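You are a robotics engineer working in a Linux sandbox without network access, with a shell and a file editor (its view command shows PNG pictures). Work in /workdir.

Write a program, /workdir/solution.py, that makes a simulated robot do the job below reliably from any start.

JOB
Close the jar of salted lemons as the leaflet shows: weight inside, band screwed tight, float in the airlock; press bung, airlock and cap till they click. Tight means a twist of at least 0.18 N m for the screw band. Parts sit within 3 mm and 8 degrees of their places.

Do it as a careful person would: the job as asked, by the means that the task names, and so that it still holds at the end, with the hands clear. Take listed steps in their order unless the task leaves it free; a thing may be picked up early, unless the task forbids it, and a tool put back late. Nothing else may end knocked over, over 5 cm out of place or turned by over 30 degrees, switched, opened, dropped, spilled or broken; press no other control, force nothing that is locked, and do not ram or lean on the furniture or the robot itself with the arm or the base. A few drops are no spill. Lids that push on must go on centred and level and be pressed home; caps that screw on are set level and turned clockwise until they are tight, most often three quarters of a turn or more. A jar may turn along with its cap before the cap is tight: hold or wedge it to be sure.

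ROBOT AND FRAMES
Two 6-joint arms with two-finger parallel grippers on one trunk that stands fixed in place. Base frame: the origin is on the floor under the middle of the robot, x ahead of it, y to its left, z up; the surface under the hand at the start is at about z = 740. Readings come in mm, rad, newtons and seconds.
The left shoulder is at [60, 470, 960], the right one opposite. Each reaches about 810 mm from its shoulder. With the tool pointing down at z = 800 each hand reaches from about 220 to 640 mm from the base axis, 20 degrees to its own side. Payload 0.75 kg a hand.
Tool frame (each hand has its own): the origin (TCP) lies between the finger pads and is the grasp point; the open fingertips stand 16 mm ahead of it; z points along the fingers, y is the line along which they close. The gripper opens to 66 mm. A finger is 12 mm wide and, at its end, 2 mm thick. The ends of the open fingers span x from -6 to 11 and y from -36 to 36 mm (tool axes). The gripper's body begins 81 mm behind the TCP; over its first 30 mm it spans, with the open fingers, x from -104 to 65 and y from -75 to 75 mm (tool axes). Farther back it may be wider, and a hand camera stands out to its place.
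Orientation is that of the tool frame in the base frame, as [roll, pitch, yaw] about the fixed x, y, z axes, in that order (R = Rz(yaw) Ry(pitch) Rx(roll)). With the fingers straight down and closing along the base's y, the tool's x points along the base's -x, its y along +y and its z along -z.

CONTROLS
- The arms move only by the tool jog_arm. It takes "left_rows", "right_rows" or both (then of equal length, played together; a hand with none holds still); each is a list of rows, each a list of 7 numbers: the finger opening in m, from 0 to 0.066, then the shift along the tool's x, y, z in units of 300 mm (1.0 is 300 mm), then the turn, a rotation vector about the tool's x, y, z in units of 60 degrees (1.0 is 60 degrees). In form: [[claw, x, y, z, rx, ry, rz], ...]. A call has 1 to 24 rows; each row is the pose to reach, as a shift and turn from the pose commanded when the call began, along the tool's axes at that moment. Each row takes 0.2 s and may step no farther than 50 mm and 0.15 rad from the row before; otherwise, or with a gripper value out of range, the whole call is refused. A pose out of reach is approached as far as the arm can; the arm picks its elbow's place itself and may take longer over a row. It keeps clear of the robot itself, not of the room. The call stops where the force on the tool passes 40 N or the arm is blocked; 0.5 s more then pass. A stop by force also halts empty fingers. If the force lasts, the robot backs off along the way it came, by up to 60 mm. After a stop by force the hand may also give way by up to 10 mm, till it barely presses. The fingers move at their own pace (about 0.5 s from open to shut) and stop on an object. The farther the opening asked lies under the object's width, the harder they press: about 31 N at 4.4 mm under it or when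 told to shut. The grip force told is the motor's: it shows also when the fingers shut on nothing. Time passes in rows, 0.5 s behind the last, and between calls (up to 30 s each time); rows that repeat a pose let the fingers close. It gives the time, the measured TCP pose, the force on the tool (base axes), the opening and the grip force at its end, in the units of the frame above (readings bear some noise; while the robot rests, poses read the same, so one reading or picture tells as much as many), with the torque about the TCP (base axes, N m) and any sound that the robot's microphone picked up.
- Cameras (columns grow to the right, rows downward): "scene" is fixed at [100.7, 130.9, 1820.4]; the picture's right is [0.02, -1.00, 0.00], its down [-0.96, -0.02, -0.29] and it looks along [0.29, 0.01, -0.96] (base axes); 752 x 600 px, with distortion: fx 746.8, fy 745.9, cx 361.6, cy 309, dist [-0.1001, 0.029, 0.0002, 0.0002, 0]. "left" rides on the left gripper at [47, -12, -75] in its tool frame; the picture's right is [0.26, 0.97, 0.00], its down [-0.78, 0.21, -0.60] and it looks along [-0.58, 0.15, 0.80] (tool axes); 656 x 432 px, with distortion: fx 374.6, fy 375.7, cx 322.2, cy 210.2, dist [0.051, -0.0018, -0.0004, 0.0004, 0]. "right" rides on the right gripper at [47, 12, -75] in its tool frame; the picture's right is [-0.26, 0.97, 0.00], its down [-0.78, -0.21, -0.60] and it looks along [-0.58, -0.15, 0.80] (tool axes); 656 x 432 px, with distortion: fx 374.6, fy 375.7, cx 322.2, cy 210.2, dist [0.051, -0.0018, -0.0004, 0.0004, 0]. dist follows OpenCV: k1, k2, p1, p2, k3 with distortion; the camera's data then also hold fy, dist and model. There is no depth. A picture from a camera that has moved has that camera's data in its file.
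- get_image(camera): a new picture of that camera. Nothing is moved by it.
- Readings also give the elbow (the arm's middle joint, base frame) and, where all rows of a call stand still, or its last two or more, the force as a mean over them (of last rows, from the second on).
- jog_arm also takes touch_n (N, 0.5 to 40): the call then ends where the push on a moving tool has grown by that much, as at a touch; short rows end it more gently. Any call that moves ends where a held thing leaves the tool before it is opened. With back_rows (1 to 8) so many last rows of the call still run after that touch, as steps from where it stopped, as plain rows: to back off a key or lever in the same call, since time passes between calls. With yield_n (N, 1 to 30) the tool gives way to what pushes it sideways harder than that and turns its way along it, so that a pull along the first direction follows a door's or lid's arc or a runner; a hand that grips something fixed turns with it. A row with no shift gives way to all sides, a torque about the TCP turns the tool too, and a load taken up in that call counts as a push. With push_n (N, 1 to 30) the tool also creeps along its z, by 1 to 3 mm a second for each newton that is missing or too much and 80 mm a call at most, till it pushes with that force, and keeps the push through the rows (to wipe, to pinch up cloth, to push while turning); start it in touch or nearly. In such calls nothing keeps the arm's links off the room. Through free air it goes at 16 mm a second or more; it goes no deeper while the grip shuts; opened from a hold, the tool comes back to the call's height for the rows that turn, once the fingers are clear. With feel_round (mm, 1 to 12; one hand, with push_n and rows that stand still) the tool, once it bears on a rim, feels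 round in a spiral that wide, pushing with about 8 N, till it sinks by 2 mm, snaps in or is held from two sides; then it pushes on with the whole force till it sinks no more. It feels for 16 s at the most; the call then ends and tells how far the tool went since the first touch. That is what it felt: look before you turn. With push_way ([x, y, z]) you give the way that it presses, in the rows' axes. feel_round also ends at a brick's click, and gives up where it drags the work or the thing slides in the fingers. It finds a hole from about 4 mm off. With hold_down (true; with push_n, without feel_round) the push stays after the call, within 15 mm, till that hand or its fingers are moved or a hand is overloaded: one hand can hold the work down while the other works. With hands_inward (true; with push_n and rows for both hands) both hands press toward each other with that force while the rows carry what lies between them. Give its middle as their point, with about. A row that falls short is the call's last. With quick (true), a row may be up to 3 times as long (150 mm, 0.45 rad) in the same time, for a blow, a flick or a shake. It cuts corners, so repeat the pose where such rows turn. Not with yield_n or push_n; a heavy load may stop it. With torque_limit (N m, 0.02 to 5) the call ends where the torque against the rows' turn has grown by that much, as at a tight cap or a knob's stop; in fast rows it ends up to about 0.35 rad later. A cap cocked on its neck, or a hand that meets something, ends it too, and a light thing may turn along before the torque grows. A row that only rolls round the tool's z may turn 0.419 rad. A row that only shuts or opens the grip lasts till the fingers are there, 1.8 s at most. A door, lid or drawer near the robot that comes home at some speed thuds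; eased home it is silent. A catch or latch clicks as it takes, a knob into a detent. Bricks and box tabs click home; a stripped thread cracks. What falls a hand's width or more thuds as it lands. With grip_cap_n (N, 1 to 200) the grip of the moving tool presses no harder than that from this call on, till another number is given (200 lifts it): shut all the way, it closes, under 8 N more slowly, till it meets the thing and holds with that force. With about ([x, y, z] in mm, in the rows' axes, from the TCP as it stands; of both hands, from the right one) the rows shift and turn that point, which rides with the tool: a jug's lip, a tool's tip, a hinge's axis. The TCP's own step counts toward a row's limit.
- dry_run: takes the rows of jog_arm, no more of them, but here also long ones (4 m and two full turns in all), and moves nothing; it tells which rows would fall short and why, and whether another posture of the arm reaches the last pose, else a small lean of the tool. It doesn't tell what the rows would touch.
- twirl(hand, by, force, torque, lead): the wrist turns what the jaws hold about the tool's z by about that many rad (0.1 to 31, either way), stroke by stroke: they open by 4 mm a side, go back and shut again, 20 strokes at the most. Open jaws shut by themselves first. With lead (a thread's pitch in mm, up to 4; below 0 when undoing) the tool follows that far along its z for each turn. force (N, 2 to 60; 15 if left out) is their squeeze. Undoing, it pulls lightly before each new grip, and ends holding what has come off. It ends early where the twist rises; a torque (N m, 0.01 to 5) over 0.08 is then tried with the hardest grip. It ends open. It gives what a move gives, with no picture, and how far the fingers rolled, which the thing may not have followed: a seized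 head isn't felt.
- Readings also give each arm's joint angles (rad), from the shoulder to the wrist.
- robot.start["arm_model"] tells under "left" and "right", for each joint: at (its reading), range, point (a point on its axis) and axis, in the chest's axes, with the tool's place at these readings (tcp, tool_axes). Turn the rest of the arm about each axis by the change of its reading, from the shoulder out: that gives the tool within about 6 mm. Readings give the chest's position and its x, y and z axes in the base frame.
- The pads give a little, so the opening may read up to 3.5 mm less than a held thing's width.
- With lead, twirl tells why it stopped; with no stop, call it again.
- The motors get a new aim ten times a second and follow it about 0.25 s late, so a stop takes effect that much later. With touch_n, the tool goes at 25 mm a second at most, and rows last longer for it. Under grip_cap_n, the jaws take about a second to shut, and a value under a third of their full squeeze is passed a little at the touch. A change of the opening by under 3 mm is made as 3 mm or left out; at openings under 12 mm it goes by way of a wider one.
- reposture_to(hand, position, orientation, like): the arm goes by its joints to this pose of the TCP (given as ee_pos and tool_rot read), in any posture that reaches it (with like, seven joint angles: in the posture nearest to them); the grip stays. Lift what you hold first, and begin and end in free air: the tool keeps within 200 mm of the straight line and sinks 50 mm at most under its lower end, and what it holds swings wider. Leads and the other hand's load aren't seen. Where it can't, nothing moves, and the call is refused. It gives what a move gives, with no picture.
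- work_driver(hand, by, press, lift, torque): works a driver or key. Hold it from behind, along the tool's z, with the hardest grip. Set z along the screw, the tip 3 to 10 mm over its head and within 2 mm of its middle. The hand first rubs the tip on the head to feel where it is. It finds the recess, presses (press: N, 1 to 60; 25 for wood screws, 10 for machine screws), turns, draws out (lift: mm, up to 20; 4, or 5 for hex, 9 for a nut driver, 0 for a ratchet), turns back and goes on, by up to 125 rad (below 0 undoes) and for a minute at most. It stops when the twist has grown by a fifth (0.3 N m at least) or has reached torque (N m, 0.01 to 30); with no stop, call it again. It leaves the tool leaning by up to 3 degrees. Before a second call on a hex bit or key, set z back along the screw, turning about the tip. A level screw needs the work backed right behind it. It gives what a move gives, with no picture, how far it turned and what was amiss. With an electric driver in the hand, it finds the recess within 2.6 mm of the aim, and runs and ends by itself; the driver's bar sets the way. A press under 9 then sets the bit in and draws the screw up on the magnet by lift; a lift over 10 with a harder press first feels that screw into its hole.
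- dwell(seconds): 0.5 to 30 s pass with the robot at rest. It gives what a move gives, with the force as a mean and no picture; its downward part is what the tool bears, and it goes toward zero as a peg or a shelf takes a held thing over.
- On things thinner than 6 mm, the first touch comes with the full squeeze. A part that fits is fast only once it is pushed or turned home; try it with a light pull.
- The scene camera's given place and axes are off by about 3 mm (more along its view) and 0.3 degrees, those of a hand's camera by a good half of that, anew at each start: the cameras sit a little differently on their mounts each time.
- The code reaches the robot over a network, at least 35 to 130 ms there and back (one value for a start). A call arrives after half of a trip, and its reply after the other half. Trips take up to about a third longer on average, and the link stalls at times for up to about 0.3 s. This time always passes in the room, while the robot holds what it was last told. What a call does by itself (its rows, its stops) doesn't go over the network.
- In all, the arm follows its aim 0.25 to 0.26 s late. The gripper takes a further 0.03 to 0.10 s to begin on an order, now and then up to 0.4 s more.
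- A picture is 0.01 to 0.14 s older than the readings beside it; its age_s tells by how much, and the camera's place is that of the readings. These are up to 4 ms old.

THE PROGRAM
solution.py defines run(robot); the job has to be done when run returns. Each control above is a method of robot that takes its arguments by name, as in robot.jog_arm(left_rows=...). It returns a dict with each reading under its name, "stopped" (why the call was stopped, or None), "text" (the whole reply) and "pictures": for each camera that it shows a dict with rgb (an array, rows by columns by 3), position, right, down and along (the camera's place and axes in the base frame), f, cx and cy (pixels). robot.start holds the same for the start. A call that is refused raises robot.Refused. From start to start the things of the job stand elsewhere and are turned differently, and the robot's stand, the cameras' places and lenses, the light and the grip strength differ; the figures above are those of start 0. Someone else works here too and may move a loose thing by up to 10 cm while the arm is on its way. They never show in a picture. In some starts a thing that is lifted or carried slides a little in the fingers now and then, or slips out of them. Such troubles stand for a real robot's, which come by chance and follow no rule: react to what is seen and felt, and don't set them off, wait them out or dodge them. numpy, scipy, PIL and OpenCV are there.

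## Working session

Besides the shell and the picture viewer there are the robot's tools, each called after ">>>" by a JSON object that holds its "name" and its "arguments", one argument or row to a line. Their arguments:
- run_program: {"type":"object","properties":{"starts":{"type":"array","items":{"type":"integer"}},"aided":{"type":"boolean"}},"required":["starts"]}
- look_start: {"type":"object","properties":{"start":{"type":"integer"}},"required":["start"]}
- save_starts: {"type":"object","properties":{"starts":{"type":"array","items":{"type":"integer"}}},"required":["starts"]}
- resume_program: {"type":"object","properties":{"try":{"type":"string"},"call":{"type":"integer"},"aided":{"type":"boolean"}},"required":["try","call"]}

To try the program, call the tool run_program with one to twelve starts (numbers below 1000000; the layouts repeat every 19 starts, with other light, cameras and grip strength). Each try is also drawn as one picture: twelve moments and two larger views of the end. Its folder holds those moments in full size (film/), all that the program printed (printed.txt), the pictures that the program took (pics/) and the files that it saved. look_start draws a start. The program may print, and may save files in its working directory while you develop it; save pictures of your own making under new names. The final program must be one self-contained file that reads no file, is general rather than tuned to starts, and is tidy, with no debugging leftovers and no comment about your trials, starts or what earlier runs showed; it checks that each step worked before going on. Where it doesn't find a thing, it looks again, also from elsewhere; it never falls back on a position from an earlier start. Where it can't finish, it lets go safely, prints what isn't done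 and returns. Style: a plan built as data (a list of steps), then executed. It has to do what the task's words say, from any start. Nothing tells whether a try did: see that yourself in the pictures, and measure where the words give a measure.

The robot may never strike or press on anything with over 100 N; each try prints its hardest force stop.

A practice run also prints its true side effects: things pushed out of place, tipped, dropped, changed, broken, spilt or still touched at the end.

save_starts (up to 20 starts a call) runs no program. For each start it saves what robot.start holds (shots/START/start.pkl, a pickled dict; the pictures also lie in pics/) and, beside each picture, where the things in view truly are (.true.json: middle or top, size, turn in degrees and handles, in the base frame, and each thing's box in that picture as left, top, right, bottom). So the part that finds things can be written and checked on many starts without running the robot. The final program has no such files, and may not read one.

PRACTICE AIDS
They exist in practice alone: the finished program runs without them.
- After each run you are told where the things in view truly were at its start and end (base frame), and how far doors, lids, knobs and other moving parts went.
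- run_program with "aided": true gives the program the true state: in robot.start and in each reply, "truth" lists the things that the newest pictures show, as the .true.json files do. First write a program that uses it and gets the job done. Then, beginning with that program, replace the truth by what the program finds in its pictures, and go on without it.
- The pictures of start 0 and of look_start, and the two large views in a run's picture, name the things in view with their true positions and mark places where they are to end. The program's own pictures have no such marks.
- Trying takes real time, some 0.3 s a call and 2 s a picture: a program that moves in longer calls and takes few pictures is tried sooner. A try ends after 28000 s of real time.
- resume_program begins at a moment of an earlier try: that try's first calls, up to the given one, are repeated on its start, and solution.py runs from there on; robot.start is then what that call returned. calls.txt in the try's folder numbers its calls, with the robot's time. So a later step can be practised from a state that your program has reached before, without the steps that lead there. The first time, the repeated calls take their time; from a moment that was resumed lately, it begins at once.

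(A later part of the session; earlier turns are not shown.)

```bash
cd /workdir; cat dev/src/80_work.py dev/src/83_hands.py
```

```text
# ---------------------------------------------------------------- looking and moving about

# Tool poses for the left hand, mirrored for the right: x, y, z, heading and lean.
PARK = (270, 440, 1040, -0.3, 0.0)
LOOKOUTS = [(350, 330, 980, 0.0, -0.1), (320, 120, 980, 0.0, -0.1), (300, 200, 970, -0.9, 0.1),
            (500, 260, 990, -1.8, 0.0)]

Load = namedtuple("Load", "shape pose arm stance uses", defaults=[0])  # the pose is in the tool frame


class Workplace:
    """The robot at the table: what it knows, how it looks and how it gets about."""

    def __init__(self, robot):
        self.robot = robot
        self.world = World(robot.start)
        self.arms = {hand: Arm(robot, self.world, hand) for hand in SIDE}
        self.room = Room()
        self.load = None
        self.clicks = 0  # heard while the arms rest

    def view(self, camera, data):
        if camera == "scene":
            return View(camera, None, Picture(data))
        arm = self.arms[camera]
        return View(camera, arm.q, Picture(data, self.world.mount(camera), arm.width))

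    def look(self, camera):
        reply = self.robot.get_image(camera=camera)
        self.clicks += clicks_in(reply)
        return self.view(camera, reply["pictures"][camera])

    def carried(self, arm):
        """The shape that an arm carries and its pose in the tool frame, or None."""
        return self.load[:2] if self.load and self.load.arm is arm else None

    def others(self, view, shape):
        """What may hide a part in a view."""
        others = self.world.in_view(view, shape)
        if self.carried(self.arms.get(view.camera)):
            others.append((self.load.shape, carry_pose(inverse(view.picture.mount), self.load.pose)))
        return others

    def in_sight(self, view, shape):
        """The share of a part's outline that should show in a view."""
        pose = self.world.predict(view, shape)[0]
        return view.picture.outline(shape, pose, self.others(view, shape))[4] if pose[2] > 40 else 0.0

    def measure(self, view, shape, doubts):
        """Measures a part within one of these doubts of where it's believed to be. Returns the sighting."""
        if self.in_sight(view, shape) < 0.2:
            return None
        pose, covariance = self.world.predict(view, shape)
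        sighting = view.picture.recognise(shape, [(pose, 2 * covariance + doubt) for doubt in doubts],
                                          self.others(view, shape))
        if sighting:
            self.world.add(view, shape, sighting)
        return sighting

    def inspect(self, arm, shapes, slack=1.0):
        """Measures parts from where a hand is. Returns the view and the parts that it shows."""
        view, seen = self.look(arm.hand), []
        self.world.unsettle([arm.hand], np.repeat([0.001, 0.0, 0.3, 0.0], [6, 3, 3, 6]))
        for shape in shapes:
            if self.measure(view, shape, [spread(0.5 if seen else slack, 0.02)]):
                seen.append(shape)
                self.world.solve((6, 3))
        self.world.learn()
        return view, seen

    def lookout(self, hand, place, shift=0):
        (x, y, z), heading, lean = np.add(place[:3], shift), *place[3:]
        tool = frame(tool_axes(heading * SIDE[hand], lean), [x, y * SIDE[hand], z])
        return min(self.world.postures(hand, tool), key=lambda q: abs(q[3]))

    def survey(self):
        """Finds the parts and the furnishings, and calibrates the arms."""
        for hand, arm in self.arms.items():
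            arm.swing_to(self.lookout(hand, PARK))
        views = [self.look("scene")]
        for hand, arm in self.arms.items():
            for place in LOOKOUTS:
                arm.swing_to(self.lookout(hand, place))
                views.append(self.look(hand))
            arm.swing_to(self.lookout(hand, PARK))
        self.take_stock(views)

    def take_stock(self, views):
        world = self.world
        calibrate(world, views)
        for shape in SHAPES:
            if shape not in world.placed:
                agree(world, shape, [search(world, shape, view, shape.rests[:1]) for view in views], 12)
                world.solve()
        world.sightings = []
        for view, shape in product(views, world.placed):
            self.measure(view, shape, [spread(1.5, 0.02)])
        world.learn()
        self.room.map_out(world, views)

    def search_from(self, arm, q, shape):
        self.take_turn(arm.hand).grip(OPEN)
        self.travel(arm, q)
        return search(self.world, shape, self.look(arm.hand), shape.rests)

    def outlooks(self, spot):
        """Two arms and postures from which a hand's camera has a spot in full view, from different sides."""
        options = []
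        for arm, heading, lean in product(self.arms.values(), np.arange(8) * np.pi / 4, (-0.6, -0.3, 0, 0.3, 0.6)):
            axes = tool_axes(heading, lean)
            for q in self.world.postures(arm.hand, frame(axes, spot - axes @ [-30, 0, 110])):
                if strain(q) < 4 and self.gap(arm, q) > 20:
                    options.append((strain(q) + lean ** 2, heading, arm, q))
        options.sort(key=lambda option: option[0])
        others = [option for option in options if np.cos(option[1] - options[0][1]) < 0.5]
        return [option[2:] for option in options[:1] + others[:1]]

    def seek(self, shape):
        """Searches the table for a part from more and more places, and goes close to what looks like it."""
        world = self.world
        arms = sorted(self.arms.values(), key=lambda arm: -SIDE[arm.hand] * world.pose(shape)[1])
        places = [(arm, self.lookout(arm.hand, place, shift))
                  for shift, arm, place in product([(0, 0, 25), (-20, 80, 25)], arms, LOOKOUTS)]
        places = [(arm, q) for arm, q in places if not self.carried(arm) and self.gap(arm, q) > 15]
        for arm in arms:
            self.park(arm)
        found = [search(world, shape, self.look("scene"), shape.rests)]
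        while True:
            if agree(world, shape, found, 12, 0.04 if places else 0.01):
                if shape is JAR:
                    break
                spot = world.pose(shape)[:3].copy()
                world.remove(shape)
                if agree(world, shape, [self.search_from(*outlook, shape) for outlook in self.outlooks(spot)], 12):
                    break
                found = [(view, [s for s in sightings if np.linalg.norm(
                    on_the_table(shape, world.camera(view)[0], s.pose)[:3] - spot) > 25]) for view, sightings in found]
            elif places:
                found.append(self.search_from(*places.pop(0), shape))
            else:
                raise Lost(f"the {shape.name} isn't to be seen")
        world.learn()

    def gap(self, arm, q):
        return clearance(self.room, self.world.parts(), arm.hand, q, self.world, arm.width, self.carried(arm))

    def above(self, arm, q, height):
        """A posture this much higher, drawn towards the shoulder if need be."""
        tool = self.world.tool(arm.hand, q)
        for inward in (0.0, 0.1, 0.2, 0.3):
            shift = height * UP + inward * (shoulder(arm.hand) - tool[:3, 3]) * [1, 1, 0]
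            higher = arm.nearest(frame(origin=shift) @ tool, q)
            if higher is not None and strain(higher) < np.inf and np.abs(higher - q).max() < 1.5:
                return higher
        return q

    def travel(self, arm, goal):
        """Goes to a posture by the shortest of some clear ways. They lead above all parts, in case one was moved."""
        top = max([TABLE + JAR.height] + [pose[2] + shape.height / 2 for shape, pose in self.world.parts()])

        def lifted(q, extra):
            height = extra + max(0, top + 45 - self.world.tool(arm.hand, q)[2, 3])
            return [self.above(arm, q, height)] if height > 10 else []

        def worst(a, b):
            """The least gap on a leg; at its own ends the way needn't be any clearer than they are."""
            stops = np.linspace(a, b, 4 + int(np.abs(b - a) @ [30, 30, 25, 12, 12, 8]))
            return min(self.gap(arm, q) + sum(excuse * ramp(1 - np.linalg.norm(q - end) / 0.3) for end, excuse in ends)
                       for q in stops)

        if goal is None:
            raise Setback("the arm doesn't reach there")
        if self.gap(arm, arm.q) < 25:
            arm.move(self.world.tool(arm.hand, max((self.above(arm, arm.q, height) for height in range(0, 100, 20)),
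                                                   key=lambda q: min(self.gap(arm, q), 25))))
        ends, best = [(q, max(0, 25 - self.gap(arm, q))) for q in (arm.q, goal)], (-np.inf,)
        for first, second in sorted(product((0, 50, 100, 160), repeat=2), key=sum):
            way = lifted(arm.q, first) + lifted(goal, second) + [goal]
            least = min(worst(a, b) for a, b in zip([arm.q] + way, way))
            if least > best[0]:
                best = least, way
            if least > 20:
                break
        for q in best[1]:
            arm.swing_to(q)

    def park(self, arm):
        q = self.lookout(arm.hand, PARK)
        if np.abs(q - arm.q).max() > 0.1:
            self.travel(arm, q)

    def take_turn(self, hand):
        """Gets the other arm out of the way and gives this one."""
        for arm in self.arms.values():
            if arm.hand != hand:
                self.park(arm)
        return self.arms[hand]

    def vantages(self, arm, tool, q, shapes, slant):
        """Postures near a tool pose from which the hand's camera sees these parts well, from different sides.

        The view should be about as slanting as given.
        """
        view = self.view(arm.hand, self.robot.start["pictures"][arm.hand])
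        spot = self.world.pose(shapes[0])[:3] * [1, 1, 0] + max(self.world.pose(shapes[0])[2], TABLE + 130) * UP
        options, used = [], []
        for shift in product((-80, -40, 0, 40, 80), (-80, -40, 0, 40, 80), (0, 30)):
            for nod, spin in [(0, 0), (0.3, 0), (0.6, 0), (-0.3, 0), (0, 1.3), (0, -1.3), (0, 2.6), (0, -2.6)]:
                pose = frame(origin=shift) @ tool @ frame(turn_y(nod) @ turn_z(spin))
                ray = unit(carry(pose, view.picture.mount[:3, 3]) - spot)
                options.append((np.linalg.norm(shift) / 150 + 2 * abs(nod) + 0.5 * abs(spin)
                                + ((np.arccos(ray[2]) - slant) / 0.4) ** 2, ray, pose))
        for _ in range(3):
            least, best = np.inf, None
            for cost, ray, pose in sorted(options, key=lambda option: option[0]):
                cost += sum(30 * ramp(ray @ other - 0.9) for other in used)
                near = arm.nearest(pose, q) if cost < least else None
                if near is not None and strain(near) < 6:
                    cost -= np.log(np.mean([self.in_sight(view._replace(q=near), shape) for shape in shapes]) + 0.01)
                    if cost < least and self.gap(arm, near) > 12:
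                        least, best = cost, (ray, near)
            if best:
                used.append(best[0])
                yield best[1]


# ---------------------------------------------------------------- taking parts and setting them down

def rough(width, floor, force=200):
    """The grip that takes up a part that has fallen over."""
    return Grip(width, floor, FROM_ANYWHERE, 0, force, seats=False)


GRIPS = {WEIGHT: [Grip(14, 9.5, FROM_ABOVE, -8), rough(40, -4.5)],
         LID: [Grip(25, 8.5, FROM_ABOVE, -8), rough(51.5, -2.0)],
         BAND: [Grip(58.5, 2.0, FROM_ABOVE, -8), rough(58.5, -1.0)],
         BUNG: [Grip(23, 9.5, FROM_ABOVE, 12, force=6), rough(23, 4.0, 6)],
         CUP: [Grip(32, 22.0, FROM_THE_SIDE), Grip(32, 32.0, FROM_THE_SIDE), Grip(8, -2.2, (115, -115), seats=False)],
         FLOAT: [Grip(18, 22.0, FROM_ABOVE, 12), rough(18, 7.0)],
         CAP: [Grip(38.7, 1.0, FROM_ABOVE, 8), rough(38.7, -4.0)]}


class Hands(Workplace):
    """Handling of loose parts."""

    def stances(self, shape, pose, grips, rise, left_out=(), hands=SIDE):
        parts = self.world.parts(shape, *left_out)
        found = [best_stance(self.world, self.room, parts, hand, grip, in_fingers(shape, grip, np.radians(lean)),
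                             pose, rise) for hand, grip in product(hands, grips) for lean in grip.leans]
        return [stance for stance in found if stance]

    def stances_as_held(self, pose, rise, left_out=()):
        """The stance, if there is one, that brings the load to a pose with the hold that it has."""
        _, held, arm, taken, _ = self.load
        stance = best_stance(self.world, self.room, self.world.parts(*left_out), arm.hand, taken.grip, held, pose, rise)
        return [stance] if stance else []

    def confirm(self, arm, shape, company, fixed):
        """Measures a part from close by, or the company that it's fixed to. Forgets its place if it isn't there."""
        world = self.world
        view, seen = self.inspect(arm, company, 2.0)
        if fixed and seen:
            return
        pose = world.pose(shape).copy()
        sighting = self.measure(view, shape, [spread(2, 0.02), spread(5, 0.13)])
        if not sighting:
            world.refute(shape)
            raise Setback(f"the {shape.name} isn't where it was")
        world.unsettle([shape], [2, 2, 0, 0.1, 0.1, 0] if abs(pose[5]) < 0.9 else [2, 2, 0, 0, 0, 0])
        world.learn()

    def take_hold(self, shape, stance, company=(), fixed=False):
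        """Looks at a part from close by and closes the fingers on it. Returns the load that it makes."""
        arm, world = self.take_turn(stance.hand), self.world

        def goal():
            return grasp(shape, world.pose(shape), stance)

        pose = world.pose(shape)
        rise = pose[2] + shape.depth(np.arccos(np.clip(-pose[5], -1, 1))) + 12 - carry(goal(), FINGERTIP)[2]
        arm.grip(stance.opening)
        self.travel(arm, arm.nearest(raised(goal(), rise + 10), stance.q))
        for height in (rise, rise - 4):
            arm.move(raised(goal(), height))
            self.confirm(arm, shape, company, fixed)
        arm.home_in(raised(goal(), rise - 7), 1.2)
        arm.move(raised(goal(), 4))
        if arm.lower(goal()) > 3:
            raise Setback("the fingers are in touch with something")
        pose = carry_pose(inverse(arm.tool), world.pose(shape)) * [1, 0, 1, 1, 0, 1]
        arm.grip(0.0, grip_cap_n=stance.grip.force)
        load = Load(shape, np.r_[pose[:3], unit(pose[3:])], arm, stance)
        if not self.holds(load):
            raise Setback(f"the fingers didn't get the {shape.name}")
        return load

    @staticmethod
    def holds(load):
        return 0.75 * load.stance.grip.width - 1 < load.arm.width < load.stance.grip.width + 2

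    def pick(self, shape, stance, company=()):
        """Takes up a part. If the arm sags as it would under the jar, it sets that back and lets go."""
        self.load = self.take_hold(shape, stance, company)
        self.world.remove(shape)
        arm, start = self.load.arm, self.load.arm.tool
        if arm.rise(35) > 12:
            arm.move(start, 2)
            self.let_go(self.load, 30)
            raise Setback(f"the {shape.name} doesn't come off")
        self.measure_load(self.look(arm.hand))

    def measure_load(self, view):
        """Measures how the load sits in the fingers, where it may have slid or swung."""
        shape, pose, arm, stance, _ = self.load
        if not self.holds(self.load):
            raise Setback(f"the {shape.name} has slipped out")
        to_camera = inverse(view.picture.mount)
        shape = shape.squashed(to_camera[:3, 1], min(1.0, (arm.width + 2) / stance.grip.width))
        both = np.kron(np.eye(2), to_camera[:3, :3])
        sighting = view.picture.recognise(shape, [
            (carry_pose(to_camera, pose), both @ np.diag(np.square([shift, 0.7, shift, tilt, 0.03, tilt])) @ both.T)
            for shift, tilt in ((1.5, 0.08), (4, 0.2))])
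        if sighting:
            self.load = self.load._replace(pose=carry_pose(view.picture.mount, sighting.pose))

    def holding_at(self, stance, pose):
        return holding(self.load.pose, pose, stance.heading)

    def let_go(self, load, rise, spare=8.0):
        """Opens the fingers and rises. If they open against the inside of something, they first back off from it."""
        arm = load.arm
        arm.move(arm.tool)
        arm.grip(min(OPEN, load.stance.grip.width + spare))
        if arm.width < arm.opening - 2:
            arm.grip(arm.width - 3)
        self.load = None
        arm.rise(rise)

    def free_spots(self, shape):
        """Some places on the table with room round them and within easy reach, the best first."""
        cells = GRID[::5, ::5].reshape(-1, 2)
        room = self.room.distance(np.c_[cells, np.full(len(cells), TABLE + 10)], self.world.parts(shape))
        room = np.minimum(room, self.room.inland[::5, ::5].ravel() - 20) - shape.size
        score = np.where(room > 10, np.minimum(room, 45) - 0.1 * np.linalg.norm(cells - [400, 0], axis=1), -np.inf)
        for _ in range(10):
            if score.max() > -np.inf:
                spot = cells[score.argmax()]
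                score[np.linalg.norm(cells - spot, axis=1) < 50] = -np.inf
                yield spot

    def set_down(self, onward=lambda pose: 0.0):
        """Sets the load on the table, where the cost of taking it onward is low, or else so that it falls upright."""
        shape, arm, best = self.load.shape, self.load.arm, (np.inf,)
        for tilt, spot in product([*shape.rests, 0.5, 0.8, 1.1, 1.3], list(self.free_spots(shape))):
            if best[0] < (4 if tilt in shape.rests else 7 + tilt):
                break
            poses = [shape.resting(*spot, tilt, heading)
                     for heading in np.arange(8 if np.sin(tilt) > 0.1 else 1) * np.pi / 4]
            options = [(stance.cost, stance, pose) for pose in poses for stance in self.stances_as_held(pose, 40)]
            cost, stance, pose = min(options, key=lambda option: option[0], default=(np.inf, None, None))
            if cost < min(best[0], BLOCKED):
                cost += min(onward(pose), BLOCKED + tilt) if tilt in shape.rests else 5 + tilt
                best = min(best, (cost, stance, pose, tilt), key=lambda option: option[0])
        if best[0] == np.inf:
            raise Setback(f"there's no room for the {shape.name}")
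        _, stance, pose, tilt = best
        self.travel(arm, arm.nearest(raised(self.holding_at(stance, pose), 30), stance.q))
        self.measure_load(self.look(arm.hand))
        arm.move(raised(self.holding_at(stance, pose), 6))
        arm.move(self.holding_at(stance, pose), 2)
        self.world.place(shape, carry_pose(arm.tool, self.load.pose), [3, 3, 1, 0.05, 0.05, 0.05])
        self.let_go(self.load, 30)
        if tilt not in shape.rests:
            self.world.remove(shape)
```

```bash
cd /workdir; cat dev/src/85_job.py
```

```text
# ---------------------------------------------------------------- the job

Step = namedtuple("Step", "action shape")
PLAN = [Step("place", WEIGHT), Step("place", LID), Step("place", BAND), Step("screw", BAND),
        Step("place", BUNG), Step("press", BUNG), Step("place", CUP), Step("press", CUP),
        Step("place", FLOAT), Step("place", CAP), Step("press", CAP)]
ATTEMPTS = 12

# Heights of a part's foot over the table: where it can first touch on its way down, where the fingers
# leave it, where it then rests, and where it ends.
Seat = namedtuple("Seat", "onto entry leave rest home")
SEATS = {WEIGHT: Seat(JAR, 134.0, 114.0, 105.3, 105.3),
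         LID: Seat(JAR, 134.0, 128.2, 129.0, 129.0),
         BAND: Seat(JAR, 136.5, 128.0, 128.3, 122.4),
         BUNG: Seat(LID, 148.2, 140.2, 140.2, 139.0),
         CUP: Seat(BUNG, 158.8, 145.0, 145.0, 143.5),
         FLOAT: Seat(CUP, 205.3, 190.0, 170.0, 170.0),
         CAP: Seat(CUP, 205.3, 200.3, 197.5, 196.0)}
SPANS = {BUNG: 12.0, CAP: 20.0}  # between the fingertips that press on top
LOOSE = (WEIGHT, FLOAT)  # these have play in their seats, and drop the last bit
PUSH_FITS = {BUNG: 30, CUP: 26, CAP: 18}  # each with the hardest push that it gets
PLUGS = (BUNG, CUP)  # these are pushed in while they are still held straight
SLEEVES = (BAND,)  # these go over a rim with little to spare
PITCH, THREAD = 5.0, 10.0  # of the band's thread, and about how far it turns
TWIST = 0.27  # N m beyond the arm's friction at which the band counts as tight


class Job(Hands):
    """The steps of the plan. The stack holds the parts on the jar, with the height of each one's foot."""

    def __init__(self, robot):
        super().__init__(robot)
        self.stack = {JAR: 0.0}
        self.done, self.attempts = set(), Counter()
        self.tried = []  # the holds that have been used: part, hand and lean
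        self.turned = 0.0
        self.friction = 0.3  # N m that the arm reads while the band turns freely

    def seat(self, shape, height):
        """The pose of a part on its way into its seat, with its foot at this height."""
        return np.r_[self.world.pose(SEATS[shape].onto)[:2], TABLE + height + shape.height / 2, UP]

    def pin(self, shape, height):
        """Notes that a part sits on the jar."""
        self.stack[shape] = height
        play = 3.0 if shape in LOOSE else 1.0
        self.world.place(shape, self.seat(shape, height), play * np.repeat([0.5, 0.005], 3), SEATS[shape].onto)

    def unpin(self, shape):
        self.stack.pop(shape, None)
        self.done.discard(Step("place", shape))

    def landmarks(self, *left_out):
        """The parts of the stack that can be seen, the plainest first."""
        shapes = (BAND, CUP, LID, JAR, BUNG) if LID in self.stack else (JAR, WEIGHT)
        return [shape for shape in shapes if shape in self.stack and shape not in left_out]

    def jostle(self):
        """Allows for the jar having been pushed a little."""
        self.world.unsettle(list(self.stack), [1.5, 1.5, 0, 0, 0, 0])

    def find_jar(self):
        if any(shape not in self.world.placed for shape in self.stack):
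            for shape in self.stack:
                self.world.remove(shape)
            self.seek(JAR)
            for shape, height in list(self.stack.items())[1:]:
                self.pin(shape, height)

    def check_jar(self, arm, tool, q):
        """Measures the jar from near a tool pose, and forgets its place if it isn't there."""
        for posture in self.vantages(arm, tool, q, self.landmarks()[:2], 0.45):
            self.travel(arm, posture)
            for _ in range(2):
                arm.move(raised(arm.tool, -3))
                if not self.inspect(arm, self.landmarks(), 2.0)[1]:
                    break
            else:
                return
        self.world.remove(JAR)
        raise Setback("the jar isn't where it was")

    # ------------------------------------------------------------ placing

    def fetch(self, shape):
        """Picks up a part, by way of a better place if need be. Returns the stance for seating it."""
        seat = SEATS[shape]
        target, rise = self.seat(shape, seat.leave), seat.entry - seat.leave + 35
        grips = [grip for grip in GRIPS[shape] if grip.seats]
        puts = self.stances(shape, target, grips, rise, self.stack)

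        def onward(pose):
            return best_transfer(self.stances(shape, pose, grips, 40), puts)[0]

        def repeats(take):
            return sum((part, hand) == (shape, take.hand) and abs(lean - take.lean) < 0.2
                       for part, hand, lean in self.tried)

        for _ in range(5):
            if self.load:
                for put in self.stances_as_held(target, rise, self.stack):
                    if put.cost < BLOCKED and put.grip.seats and self.load.uses < 2:
                        self.load = self.load._replace(uses=self.load.uses + 1)
                        return put
                self.set_down(onward)
            if shape not in self.world.placed:
                self.seek(shape)
            pose = self.world.pose(shape)
            beneath = self.landmarks() if pose[2] > TABLE + 80 else []
            takes = [take._replace(cost=take.cost + repeats(take)) for take in
                     self.stances(shape, pose, GRIPS[shape], 40, self.stack if beneath and pose[5] > 0.9 else ())]
            cost, take, _ = best_transfer(takes, puts)
            if not takes:
                self.world.remove(shape)
                raise Setback(f"the {shape.name} is out of reach")
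            take = take if cost < BLOCKED else min(takes, key=lambda option: (option.cost > BLOCKED, effort(option)))
            self.tried.append((shape, take.hand, take.lean))
            self.pick(shape, take, beneath)
        raise Setback(f"no hold on the {shape.name} suits its seat")

    def insert(self, shape, put):
        """Brings the load over its seat and lowers it in, trying again a little aside if it lands on the rim.

        A sleeve is hooked over the near side of the rim first, and then levelled.
        """
        arm, seat = self.load.arm, SEATS[shape]
        inward = unit((shoulder(arm.hand) - self.world.pose(JAR)[:3]) * [1, 1, 0])
        across = np.cross(UP, inward)

        def goal(height, shift=0.0, tilt=0.0):
            pose = self.seat(shape, height)
            return swing(tilt * across, shape.point(pose, 0), shift) @ self.holding_at(put, pose)

        def come_close():
            arm.move(goal(seat.entry + 20))
            arm.move(goal(seat.entry + 8))
            view, seen = self.inspect(arm, self.landmarks())
            self.measure_load(view)
            return seen

        self.take_turn(arm.hand)
        for attempt, offset in enumerate([(0, 0), (0, 0), (1.2, 0), (-0.6, 1), (-0.6, -1), (0, 0)]):
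            if not attempt or not come_close():
                self.check_jar(arm, goal(seat.entry + 30), put.q)
                self.travel(arm, arm.nearest(goal(seat.entry + 30), put.q))
                come_close()
            aside = offset @ np.array([inward, across])
            if shape in SLEEVES:
                hook = 3 / shape.radius
                arm.home_in(goal(seat.entry + 5, aside + 2.2 * inward, hook), 0.7)
                arm.move(goal(seat.entry - 0.5, aside + 2.2 * inward, hook), 3)
                arm.move(goal(seat.entry - 2.5, aside - inward, 0.8 * hook), 1.5)
                arm.lower(goal(seat.entry - 6, aside - 0.5 * inward))
            else:
                arm.home_in(goal(seat.entry + 3, aside), 0.7)
                arm.lower(goal(max(seat.entry - 6, seat.leave), aside))
            self.measure_load(self.look(arm.hand))
            pose = carry_pose(arm.tool, self.load.pose)
            if shape.point(pose, 0)[2] + shape.radius * np.hypot(*pose[3:5]) / 2 < TABLE + seat.entry - 2.5:
                if shape in LOOSE:
                    arm.home_in(goal(seat.leave), 0.8)
                elif seat.leave < seat.entry - 6:
                    arm.lower(goal(seat.leave))
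                if arm.miss(goal(seat.leave))[2] < 6:
                    return
            self.jostle()
        arm.move(goal(seat.entry + 20))
        self.set_down()
        self.world.remove(shape)
        raise Setback(f"the {shape.name} doesn't go in")

    def seated(self, shape, pose, low, high):
        """Whether a part in this pose is centred and level on the jar, with its foot between two heights."""
        play = 2 if shape in LOOSE else 1
        return (np.linalg.norm((pose - self.world.pose(JAR))[:2]) < 3 * play and pose[5] > np.cos(np.radians(8 * play))
                and low - 6 * play < shape.point(pose, 0)[2] - TABLE < high + 2 + play)

    def fallen_over(self, view, shape):
        """The sighting of a part that plainly lies on its side on top of the jar, or None."""
        to_camera, others = inverse(raised(self.world.camera(view)[0], -SEATS[shape].entry)), self.others(view, shape)
        poses = [carry_pose(to_camera, shape.resting(*self.world.pose(JAR)[:2], np.pi / 2, heading))
                 for heading in np.arange(24) * np.pi / 12]
        guesses = view.picture.align(shape, poses, 15, others)[:3]
        sighting = view.picture.recognise(shape, [(guess, spread(4, 0.12)) for guess in guesses], others)
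        return sighting if sighting and sighting.quality > 0.6 else None

    def check_seat(self, arm, shape, low, high, sides=1):
        """Checks that a part looks seated from this many sides.

        If it is astray on the jar, plainly so or alike from two sides, its pose is noted.
        """
        world, astray = self.world, []
        self.jostle()
        self.pin(shape, (low + high) / 2)
        arm.grip(OPEN)
        for posture in self.vantages(arm, arm.tool, arm.q, [shape], 0.55 if shape is WEIGHT else 0.7):
            self.travel(arm, posture)
            view = self.inspect(arm, self.landmarks(shape), 2.0)[0]
            found = [self.measure(view, shape, [spread(2, 0.05), spread(6, 0.15)]), self.fallen_over(view, shape)]
            if not any(found):
                continue
            sighting = max(filter(None, found), key=lambda s: s.quality * s.shown)
            pose = carry_pose(world.camera(view)[0], sighting.pose)
            if self.seated(shape, pose, low, high):
                sides -= 1
            else:
                astray.append((sighting.quality, pose))
            if not sides:
                self.pin(shape, np.clip(shape.point(pose, 0)[2] - TABLE, low, high))
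                world.add(view, shape, sighting)
                world.learn()
                return
            self.pin(shape, (low + high) / 2)
        self.unpin(shape)
        astray = [(quality, pose) for quality, pose in astray
                  if quality > 0.5 or sum(alike(pose, other, 8) for _, other in astray) > 1]
        if not astray:
            world.remove(shape)
            raise Setback(f"the {shape.name} isn't on the jar")
        world.place(shape, max(astray, key=lambda option: option[0])[1], [1, 1, 1, 0.03, 0.03, 0.03], JAR)
        raise Setback(f"the {shape.name} sits askew")

    def place(self, shape):
        """Puts a part in its seat."""
        seat = SEATS[shape]
        lowest = seat.home if shape in PUSH_FITS else seat.rest
        try:
            put = self.fetch(shape)
        except Lost:
            # It may have slipped out of the fingers right over its seat.
            outlooks = self.outlooks(self.seat(shape, seat.rest)[:3])
            if not outlooks or all(part is not shape for part, *_ in self.tried):
                raise
            arm, q = outlooks[0]
            self.travel(self.take_turn(arm.hand), q)
            self.check_seat(arm, shape, lowest, seat.rest, sides=2)
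        else:
            arm = self.load.arm
            self.insert(shape, put)
            if shape in PLUGS:
                self.push(arm, shape, self.seat(shape, seat.home)[:3], min(PUSH_FITS[shape], put.grip.force + 2))
            self.let_go(self.load, 30)
            self.check_seat(arm, shape, lowest, seat.rest)

    # ------------------------------------------------------------ pressing

    def clicked(self, shape):
        """Whether this push fit and those under it have clicked, and none has popped out again."""
        return self.clicks + sum(arm.clicks for arm in self.arms.values()) > list(PUSH_FITS).index(shape)

    def push(self, arm, fit, point, most):
        """Presses down on a point harder and harder until a push fit clicks, or the hand sinks too far."""
        start = arm.tool
        for force in np.arange(2, most + 1, 2):
            sunk = (start - arm.tool)[2, 3]
            if self.clicked(fit) or sunk > 10 or arm.press(raised(start, -sunk), force, point)["stopped"]:
                break

    def stance_on_jar(self, shape, grips):
        stances = self.stances(shape, self.world.pose(shape), grips, 30, self.stack)
        if not stances:
            raise Setback(f"the {shape.name} is out of reach")
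        return min(stances, key=effort)

    def press_by_cup(self, fit):
        """Holds the cup by its sides and presses it down, which takes the bung home too. Returns the arm.

        The fingers come and go wide open, to clear the cap.
        """
        stance = self.stance_on_jar(CUP, GRIPS[CUP][:1])._replace(opening=OPEN)
        load = self.take_hold(CUP, stance, self.landmarks(), fixed=True)
        self.push(load.arm, fit, self.world.pose(CUP)[:3], PUSH_FITS[BUNG])
        self.let_go(load, 45, OPEN)
        return load.arm

    def press_on_top(self, shape):
        """Presses on the top of a part with the fingertips. Returns the arm."""
        stance = self.stance_on_jar(shape, [Grip(SPANS[shape], shape.height, FROM_ABOVE, 0)])
        arm = self.take_turn(stance.hand)
        axes, corner = tool_axes(stance.heading, stance.lean), FINGERTIP + [5 * np.sign(stance.lean), 0, 0]

        def goal(height):
            return frame(axes, shape.point(self.world.pose(shape), shape.height + height) - axes @ corner)

        arm.grip(OPEN)
        self.check_jar(arm, goal(25), stance.q)
        self.travel(arm, arm.nearest(goal(30), stance.q))
        arm.grip(SPANS[shape])
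        arm.move(goal(15))
        arm.home_in(goal(4), 1.0)
        arm.move(goal(-1), 2)
        self.push(arm, shape, carry(arm.tool, corner), PUSH_FITS[shape])
        arm.rise(25)
        return arm

    def press(self, fit):
        """Presses until a push fit has clicked. With the cap on, the missing click may be that of a lower fit."""
        top = [shape for shape in PUSH_FITS if shape in self.stack][-1]
        if top is CUP or (top is CAP and self.attempts[Step("press", fit)] % 2 == 0):
            arm = self.press_by_cup(top)
        else:
            arm = self.press_on_top(top)
        self.check_seat(arm, top, SEATS[top].home, SEATS[top].rest)
        if not self.clicked(fit):
            raise Setback(f"the {fit.name} hasn't clicked")

    # ------------------------------------------------------------ screwing

    def turning_range(self, arm, tool, q, pivot, way):
        """The postures, from q on and 0.1 rad apart, in which a hand can go round the upright through the pivot."""
        parts, path = self.world.parts(*self.stack), [q]
        while True:
            tool = swing(0.1 * way * UP, pivot) @ tool
            pair = [arm.nearest(raised(tool, height), path[-1]) for height in (0, 35)]
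            if (any(ahead is None or strain(ahead) > 4 for ahead in pair) or np.abs(pair[0] - path[-1]).max() > 0.3
                    or clearance(self.room, parts, arm.hand, pair[0], self.world, OPEN) < 8 or len(path) > 70):
                return path
            path.append(pair[0])

    def turning_stances(self, shape):
        """The stances from which a hand can best turn a part on the jar clockwise: for a long and a short stroke.

        The short one lies in the middle of the range, where the elbow hardly moves and can't drag the jar.
        """
        pose, options = self.world.pose(shape), []
        for stance in self.stances(shape, pose, GRIPS[shape], 35, self.stack):
            arm, tool = self.arms[stance.hand], grasp(shape, pose, stance)
            back, ahead = (self.turning_range(arm, tool, stance.q, pose[:3], way) for way in (1, -1))
            options.append((stance.cost + (stance.lean / 0.5) ** 2 + 20 / (len(back + ahead) - 1.9), stance, back))
        if not options:
            raise Setback(f"the {shape.name} is out of reach")
        _, stance, back = min(options, key=lambda option: option[0])
        return [stance._replace(heading=stance.heading + 0.1 * (len(way) - 1), q=way[-1]) for way in (back, back[:3])]

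    def twist(self, arm, pivot):
        """Turns clockwise bit by bit, pressing the jar down so that it stays, until the twist rises or the arm ends.

        Returns the angle and the greatest torque that was read.
        """
        start, path, torques = arm.tool, [arm.q], [0.0]
        for angle in 0.1 * np.arange(1, len(self.turning_range(arm, start, arm.q, pivot, -1))):
            q = arm.nearest(swing(-angle * UP, pivot, -angle * PITCH / 2 / np.pi * UP) @ start, path[-1])
            if q is None:
                break
            path.append(q)
        push, stride = np.clip(10 + 3 * (self.turned - THREAD + 2), 10, 18), 2 if self.turned < THREAD - 1 else 1
        aims = [aim + arm.give(q, -push * UP, pivot) for aim, q in zip(arm.aims(path, push), path)]
        arm.play(aims[:1] * 2)
        for first in range(1, len(aims), stride):
            reply = arm.play(aims[first:first + stride])
            torques.append(reply[arm.hand + "_torque"][2])
            drift = carry(arm.tool @ inverse(start), pivot) - pivot
            if reply["stopped"] or torques[-1] > self.friction + TWIST or np.hypot(*drift[:2]) > 5:
                break
        change = arm.tool[:3, :3] @ start[:3, :3].T
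        return (0.3 - np.arctan2(change[1, 0], change[0, 0])) % (2 * np.pi) - 0.3, max(torques)

    def screw(self, shape):
        """Turns the band stroke by stroke until it is down and has twice withstood the twist."""
        seat, (long, short), withstood = SEATS[shape], self.turning_stances(shape), 0
        while withstood < 2:
            if self.turned > 2.5 * THREAD:
                raise Setback(f"the {shape.name} doesn't get tight")
            load = self.take_hold(shape, short if withstood or self.turned > THREAD - 1 else long, [LID])
            angle, torque = self.twist(load.arm, self.world.pose(shape)[:3])
            if torque > self.friction + TWIST:
                withstood = withstood + 1 if angle < 0.5 else 1
            elif angle > 0.8:
                withstood, self.friction = 0, min(self.friction, torque)
            self.turned += max(angle, 0.2)
            self.jostle()
            self.pin(shape, max(seat.home, self.stack[shape] - angle * PITCH / 2 / np.pi))
            self.let_go(load, 25)
        self.check_seat(load.arm, shape, seat.home, seat.home)

    # ------------------------------------------------------------ working through the plan

    def recover(self):
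        """Opens the hands that carry nothing and lifts both clear."""
        if self.load and not self.holds(self.load):
            self.load = None
        for arm in self.arms.values():
            if not self.carried(arm) and arm.opening == 0:
                arm.aim = arm.q + joint_lag(arm.hand, arm.q)[0]
                arm.grip(min(OPEN, arm.width + 12))
            if arm.tool[2, 3] < TABLE + 260:
                arm.move(self.world.tool(arm.hand, self.above(arm, arm.q, 70)))

    def work(self):
        """Carries out the first step that isn't done, until none is left."""
        self.survey()
        while self.undone():
            step = self.undone()[0]
            self.attempts[step] += 1
            try:
                if self.attempts[step] > 1:
                    self.recover()
                self.find_jar()
                getattr(self, step.action)(step.shape)
                self.done.add(step)
            except (Setback, self.robot.Refused) as setback:
                print(f"{step.action} the {step.shape.name}: {setback}")
                if self.attempts[step] >= ATTEMPTS:
                    raise

    def undone(self):
        return [step for step in PLAN
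                if not (self.clicked(step.shape) if step.action == "press" else step in self.done)]

    def withdraw(self):
        """Sets down what is still held and takes the hands clear."""
        for _ in range(ATTEMPTS):
            try:
                self.recover()
                if self.load:
                    self.set_down()
                for arm in self.arms.values():
                    self.park(arm)
                return
            except (Setback, self.robot.Refused) as setback:
                print(f"withdraw: {setback}")


def run(robot):
    job = Job(robot)
    try:
        job.work()
    except Exception as failure:  # whatever went wrong, the hands have to let go and get clear
        print(f"Giving up: {failure!r}")
    job.withdraw()
    for step in job.undone():
        print(f"Not done: {step.action} the {step.shape.name}")
```

```bash
cd /workdir; cat dev/t_seek.py; sh dev/sum.sh 081 | head -80
```

```text
"""t_seek.py run:start state shape : replays the searches after that state"""
from t9 import *
import harness
run=run_of(sys.argv[1]); n0=int(sys.argv[2]); sh=SH[sys.argv[3]]; P=pics_of(run)
job,_=harness.load(run+'/state_%d.pkl'%n0,None); W=job.world; L=pickle.load(open(run+'/log.pkl','rb'))
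harness.G.job=None
for n in sorted(P):
    if not n0<=n<=int(sys.argv[4]): continue
    cam=P[n].split('_')[-1][:-4]
    if cam=='scene': v=View(cam,None,pic_of(P[n]))
    else:
        e=[l for l in L if l['hand']==cam and l['n']<=n][-1]
        v=View(cam,e['q'],pic_of(P[n],dict(mount=W.mount(cam),opening=e['w'])))
    r=search(W,sh,v,sh.rests)[1]
    print(n,P[n].split('/')[-1],[('%.2f/%.2f'%(s.quality,s.shown),np.round(on_the_table(sh,W.camera(v)[0],s.pose)*[1,1,1,10,10,10]).astype(int).tolist()) for s in r[:2]])
    if len(sys.argv)>5:
        t=np.array(eval(sys.argv[5]),float); pose=carry_pose(inverse(W.camera(v)[0]),t)
        s=v.picture.track(sh,pose,spread(8,0.1),W.in_view(v,sh)) if pose[2]>40 else None
        if s:
            s2=v.picture.fit(sh,s.pose,spread(4,0.12))
            paint=carry(sh.facing(s.pose),sh.paint); paint=paint[v.picture.shows(paint)]
            print('    truth-track q%.2f fit q%.2f shown %.2f edges %.1f'%(s.quality,s2.quality,s.shown,s.edges),'tint %.2f'%v.picture.sample(v.picture.colour(sh.colour),v.picture.project(paint)).mean(),'table %.2f'%v.picture.on_table(sh,s.pose),'stem %.2f'%v.picture.stem_first(sh,s.pose,()),carry_pose(W.camera(v)[0],s.pose))
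081_start1174 | weight l-16 thud DROPz180 !#47the weight has slipped out! SEEK | weight l15 L-2 S105.9/0.9/1.1 | lid r-8 L1 S127.5/0.6/0.5 !#142the band isn't where it was! SEEK | band r9 L-1 L1 S128.6/1.2/0.7 T5.7/.16 T4.1/.66(9.93,yaw-35.0) T0.2/.78(10.15,yaw-37.0) S122.1/0.4/0.7 | bung l16 L-2 L-1 p8 S138.6/1.0/0.4 p16 snap p18 S139.0/0.3/0.5 !#376the fingers are in touch with ! | airlock l-91 L7 L-1 L0 p12 snap p14 S143.7/0.8/1.6 | float r17 L0 S169.0/1.2/0.9 | cap r0 L-1 S195.7/0.4/0.5 p4 snap p6 S195.2/0.2/0.7
081_start1175 | weight l-8 L1 S105.5/0.9/0.3 | lid r-24 L2 S130.0/0.5/0.3 | band r-22 L1 L1 S128.5/0.6/0.2 T5.8/.07 T3.7/.40(9.55,yaw-90.0) T0.0/.54(9.59,yaw-90.0) S121.9/0.5/0.5 | bung l16 L1 L-1 p8 S139.5/0.9/0.3 p16 snap p18 S138.8/0.7/0.2 | airlock l-90 L1 L-1 p12 snap p14 S143.1/0.2/0.6 | float l33 L-1 S167.4/1.5/0.8 | cap r31 L-3 S197.9/0.0/0.5 p4 snap p6 S193.6/1.2/0.8
081_start1176 | weight l-23 thud DROPz180 !#46the weight has slipped out! SEEK | weight l22 L1 S105.4/0.5/0.4 | lid r-40 thud DROPz203 !#127the lid has slipped out! SEEK | lid l-43 L2 S128.8/2.0/0.2 | band l-25 thud DROPz199 !#207the band has slipped out! SEEK | band l16 L0 L3 ASTRAY130.2/1.7/9.3 ASTRAY131.1/0.9/9.0 ASTRAY131.1/2.2/9.6 !#272the band sits askew! | band l-40 L4 L0 L1 S128.7/1.4/0.5 T2.2/.21 T2.2/.20 T2.2/.21 T2.2/.16(8.96,yaw-80.0) T0.7/.53(9.72,yaw-82.0) T0.3/.58(10.08,yaw-83.0) S122.2/0.9/0.5 | bung l23 L2 L-1 p8 S139.5/0.6/0.3 p14 snap p16 S138.1/0.6/0.2 | airlock l-70 DROPz210 L4 L3 L3 L10 L1 L9 L2 L9 L2 L9 RELAY !#634the airlock cup doesn't go in! SEEK | airlock l-82 L5 L1 L-2 p12 snap p14 S143.2/1.7/0.1 | float l30 DROPz271 !#737the float has slipped out! SEEK ASTRAY172.4/8.3/0.4 ASTRAY176.3/7.8/1.8 !#793the float sits askew! !#811the fingers are in touch with ! !#815the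 float isn't where it was! SEEK ASTRAY200.8/1.5/73.7 ASTRAY165.4/9.2/2.5 !#862the float sits askew! !#874the fingers didn't get the flo! !#882the float isn't where it was! SEEK RELAY | float r51 L-4 S168.1/0.9/1.8 | cap r51 L4 L5 L5 !#1018the arm falls short! | cap r68 L3 L-4 S195.0/1.1/0.6 p4 snap p6 S193.4/1.1/0.6
081_start1177 | weight l-32 DROPz59 !#47the weight has slipped out! SEEK | weight l-33 L1 S107.0/1.6/1.4 | lid r-16 L1 S129.4/0.3/0.6 | band r-15 thud,thud DROPz242 !#177the band has slipped out! SEEK !#249the band isn't on the jar! SEEK ASTRAY114.5/0.5/15.4 !#319the band isn't on the jar! SEEK !#370the band isn't where it was! SEEK FORCE#426 !#426the force on the tool passed i! !#441the fingers didn't get the ban! !#458the fingers didn't get the ban! !#475the fingers didn't get the ban! !#490the fingers are in touch with ! !#510the fingers are in touch with ! !#530the fingers are in touch with ! FORCE#534 !#534the force on the tool passed i! !#534the force on the tool passed i! !#536place the band! !#536screw the band! !#536place the bung! !#536press the bung! !#536place the airlock cup! !#536press the airlock cup! !#536place the float! !#536place the cap! !#536press the cap!
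081_start1178 | weight l-8 L0 S106.1/1.0/1.2 | lid r-31 L6 L2 S127.7/0.8/0.2 | band l-33 L1 L1 S128.5/0.3/0.3 T5.8/.11 T3.7/.49(9.54,yaw114.0) T0.2/.60(9.77,yaw113.0) S122.3/0.8/0.2 | bung l7 DROPz203 !#288the bung has slipped out! SEEK S140.2/0.8/1.0 S140.3/1.0/0.6 p16 snap p18 S139.1/0.6/0.4 | airlock l-81 L0 L0 p12 snap p14 S142.8/0.7/0.2 DROPz75 !#439the float has slipped out! SEEK !#528the float isn't on the jar! SEEK !#611the float isn't on the jar! SEEK !#694the float isn't on the jar! SEEK !#777the float isn't on the jar! SEEK !#860the float isn't on the jar! SEEK !#943the float isn't on the jar! SEEK !#1026the float isn't on the jar! SEEK !#1109the float isn't on the jar! SEEK !#1192the float isn't on the jar! SEEK !#1285the float isn't on the jar! SEEK !#1368the float isn't on the jar! !#1368Setback("the float isn't on th! !#1369place the float! !#1369place the cap! !#1369press the cap!
081_start1179 | weight l-40 L1 S106.2/1.2/1.5 DROPz58 !#75the lid has slipped out! SEEK | lid r-40 L1 S129.0/0.5/0.4 | band r-41 L0 L1 S128.1/0.4/0.5 T1.5/.21 T1.6/.19 T1.4/.24 T1.6/.27 T1.6/.20 T1.6/.24(9.38,yaw-30.0) T0.3/.64(9.77,yaw-35.0) T0.0/.47(9.86,yaw-39.0) S122.5/0.5/0.1 !#348the bung isn't where it was! SEEK | bung l48 thud DROPz192 !#388the bung has slipped out! SEEK | bung l32 L-2 L0 p8 S140.2/0.3/0.3 p14 snap p16 S138.9/0.4/0.3 RELAY | airlock r-81 L-1 L0 p10 snap p12 S143.1/0.8/0.3 | float l45 thud DROPz271 !#569the float has slipped out! SEEK RELAY SEEK | float r53 L1 S167.4/1.9/0.4 | cap r48 L-4 S194.6/0.4/0.9 p6 snap p8 S194.6/0.5/2.1
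081_start1180 !#26the weight isn't where it was! SEEK | weight l-23 L1 S106.4/1.4/0.6 DROPz61 !#94the lid has slipped out! SEEK | lid l16 L2 S129.7/0.1/0.3 RELAY | band l-15 L1 L1 S129.0/0.0/0.2 T5.7/.17 T3.9/.64(9.72,yaw-28.0) T0.0/.49(9.78,yaw-28.0) S123.0/0.5/0.8 | bung l9 L1 L0 p8 S139.9/0.7/0.4 p12 snap p14 S138.8/0.4/0.8 | airlock l-89 L-6 L1 p12 snap p14 S143.4/0.4/0.2 | float l47 L1 S167.7/2.8/1.6 RELAY | cap l16 L0 S196.2/0.2/0.5 p4 snap p6 S194.0/0.5/0.8
081_start1181 | weight l-16 L0 S105.7/0.2/0.3 | lid l-16 L1 S129.9/0.6/0.6 | band r-14 L0 L1 S128.5/0.5/0.2 T4.0/.11 T4.2/.12 T1.3/.63(9.63,yaw117.0) T0.2/.62(9.86,yaw115.0) S122.5/0.1/0.1 | bung l7 L-2 L0 p8 S140.1/0.7/0.3 p16 snap p18 S139.0/0.5/0.4 | airlock l-60 L0 L0 p12 snap p14 S143.6/0.4/0.2 | float l21 L1 S168.0/2.2/1.0 | cap r16 L1 S195.9/1.1/0.6 p6 snap p8 S194.5/0.1/0.8
081_start1182 DROPz56 !#36the weight has slipped out! SEEK | weight l-40 L0 S105.5/0.6/0.3 | lid r-39 thud DROPz193 !#121the lid has slipped out! SEEK RELAY !#166the lid isn't where it was! SEEK RELAY !#212the lid isn't where it was! SEEK !#231the lid isn't where it was! SEEK !#270the fingers didn't get the lid! !#286the fingers didn't get the lid! !#300the fingers are in touch with ! !#316the fingers didn't get the lid! !#326the lid isn't where it was! SEEK RELAY !#371the lid isn't where it was! SEEK RELAY SEEK | lid l-16 L1 S129.1/0.1/0.3 | band r-41 L-1 L1 S128.4/1.7/0.7 T5.7/.16 T3.7/.46(9.53,yaw-30.0) T0.0/.72(9.56,yaw-30.0) S122.3/0.5/0.2 | bung l5 L1 L0 p8 S139.9/0.2/0.5 p16 snap p18 S139.2/0.3/0.6 | airlock l-80 DROPz215 snap !#693the airlock cup has slipped ou! SEEK S143.7/0.6/0.5 S144.3/0.6/0.2 DROPz76 !#820the float has slipped out! SEEK | float l30 L0 S169.2/2.4/1.9 | cap r40 L5 L-3 S196.6/0.6/0.9 p4 snap p6 S196.2/0.5/4.2
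081_start1183 | weight l-40 L-2 S106.6/1.0/0.5 | lid r-8 thud DROPz186 !#90the lid has slipped out! SEEK | lid r-24 L2 S129.1/0.2/0.5 | band r-14 L-1 L1 S128.3/0.1/0.1 T4.7/.17 T4.7/.44(9.55,yaw-144.0) T0.2/.67(9.78,yaw-146.0) T0.0/.51(9.83,yaw-146.0) S122.6/0.5/0.7 | bung l40 L0 L0 p8 S139.6/1.1/0.3 p14 snap p16 S138.3/1.0/0.5 | airlock l-90 L3 L-1 p12 snap p14 S143.4/0.2/0.4 | float r16 L1 S168.4/1.0/0.9 | cap r15 L-1 S196.1/0.3/0.4 p4 snap p6 S194.4/1.1/0.5
```

```bash
cd /workdir; R=runs/081_start1178; ls $R | head -30; ls $R/pics | tr '\n' ' ' | cut -c1-1500; echo; grep -n "float" $R/trace.txt | head -20; cat dev/pv.py
```

```text
calls.txt
film
film.png
log.pkl
pics
printed.txt
solution.py
state_1026.pkl
state_1109.pkl
state_118.pkl
state_1192.pkl
state_1285.pkl
state_162.pkl
state_21.pkl
state_261.pkl
state_290.pkl
state_349.pkl
state_375.pkl
state_419.pkl
state_441.pkl
state_528.pkl
state_60.pkl
state_611.pkl
state_694.pkl
state_777.pkl
state_860.pkl
state_943.pkl
trace.txt
tracks.pkl
000_left.json 000_left.png 000_right.json 000_right.png 000_scene.json 000_scene.png 003_scene.json 003_scene.png 005_left.json 005_left.png 007_left.json 007_left.png 009_left.json 009_left.png 012_left.json 012_left.png 015_right.json 015_right.png 017_right.json 017_right.png 020_right.json 020_right.png 022_right.json 022_right.png 029_left.json 029_left.png 032_left.json 032_left.png 040_left.json 040_left.png 046_left.json 046_left.png 048_left.json 048_left.png 053_left.json 053_left.png 056_left.json 056_left.png 069_left.json 069_left.png 078_right.json 078_right.png 080_right.json 080_right.png 089_right.json 089_right.png 093_right.json 093_right.png 095_right.json 095_right.png 1001_left.json 1001_left.png 1003_left.json 1003_left.png 1005_left.json 1005_left.png 1007_left.json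 1007_left.png 100_right.json 100_right.png 1011_right.json 1011_right.png 1015_right.json 1015_right.png 1018_right.json 1018_right.png 1020_right.json 1020_right.png 1022_right.json 1022_right.png 1025_right.json 1025_right.png 1029_right.json 1029_right.png 1032_right.json 1032_right.png 1035_right.json 1035_right.png 1039_right.json 1039_right.png 1043_left.json 1043_left.png 1045_left.json 1045_left.png 1047_left.json 1047_left.png 1049_left.json 1049_left.png 1054_right.json 1054_right.png 1058_right.json 1058_right.png 1061_right.json 1061_right.png 1063_right.json 1063_right.png 1065_right.json 1065_right.png 1068_right.json 1068_right.png 106_right.json 106_right.png 1072_right.json

368:#419 STEP place float
369:#419  take float right c0.3 w18 lean 40 head 80 open 34 q[ 0.5  0.7  1.6  1.1  0.7 -1.7]
374:#427   see float q0.68 sh0.78 d [-1.3  0.5  1.2] tilt [-0.1  0.3  0.1] rng 116
376:#429   see float q0.66 sh0.85 d [-0.1 -0.  -0.2] tilt [-0.5  0.1  0.4] rng 112
384:#438 !! DROP: float z75
385:#439 !! place the float: the float has slipped out
387:#441 STEP place float
388:#441 SEEK float
425:#524   see float NONE
426:#524   see float NONE
430:#526   see float NONE
431:#526   see float NONE
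436:#528   see float NONE
437:#528   see float NONE
438:#528 !! place the float: the float isn't on the jar
439:#528 STEP place float
440:#528 SEEK float
476:#607   see float NONE
477:#607   see float NONE
481:#609   see float NONE
"""pv.py RUN pic numbers -> tmp/v.png"""
import cv2,glob,sys,numpy as np
d=glob.glob('/workdir/runs/%s*%s'%tuple(sys.argv[1].split(':')))[0]
ims=[]
for n in sys.argv[2:]:
    f=glob.glob(d+'/pics/%03d_*.png'%int(n))[0]; im=cv2.resize(cv2.imread(f),(500,330),interpolation=cv2.INTER_AREA); cv2.putText(im,f.split('/')[-1][:-4],(5,22),0,0.7,(0,255,255),2); ims.append(im)
c=3 if len(ims)>4 else 2
while len(ims)%c: ims.append(ims[0]*0)
cv2.imwrite('/workdir/tmp/v.png',np.vstack([np.hstack(ims[i:i+c]) for i in range(0,len(ims),c)]))
```

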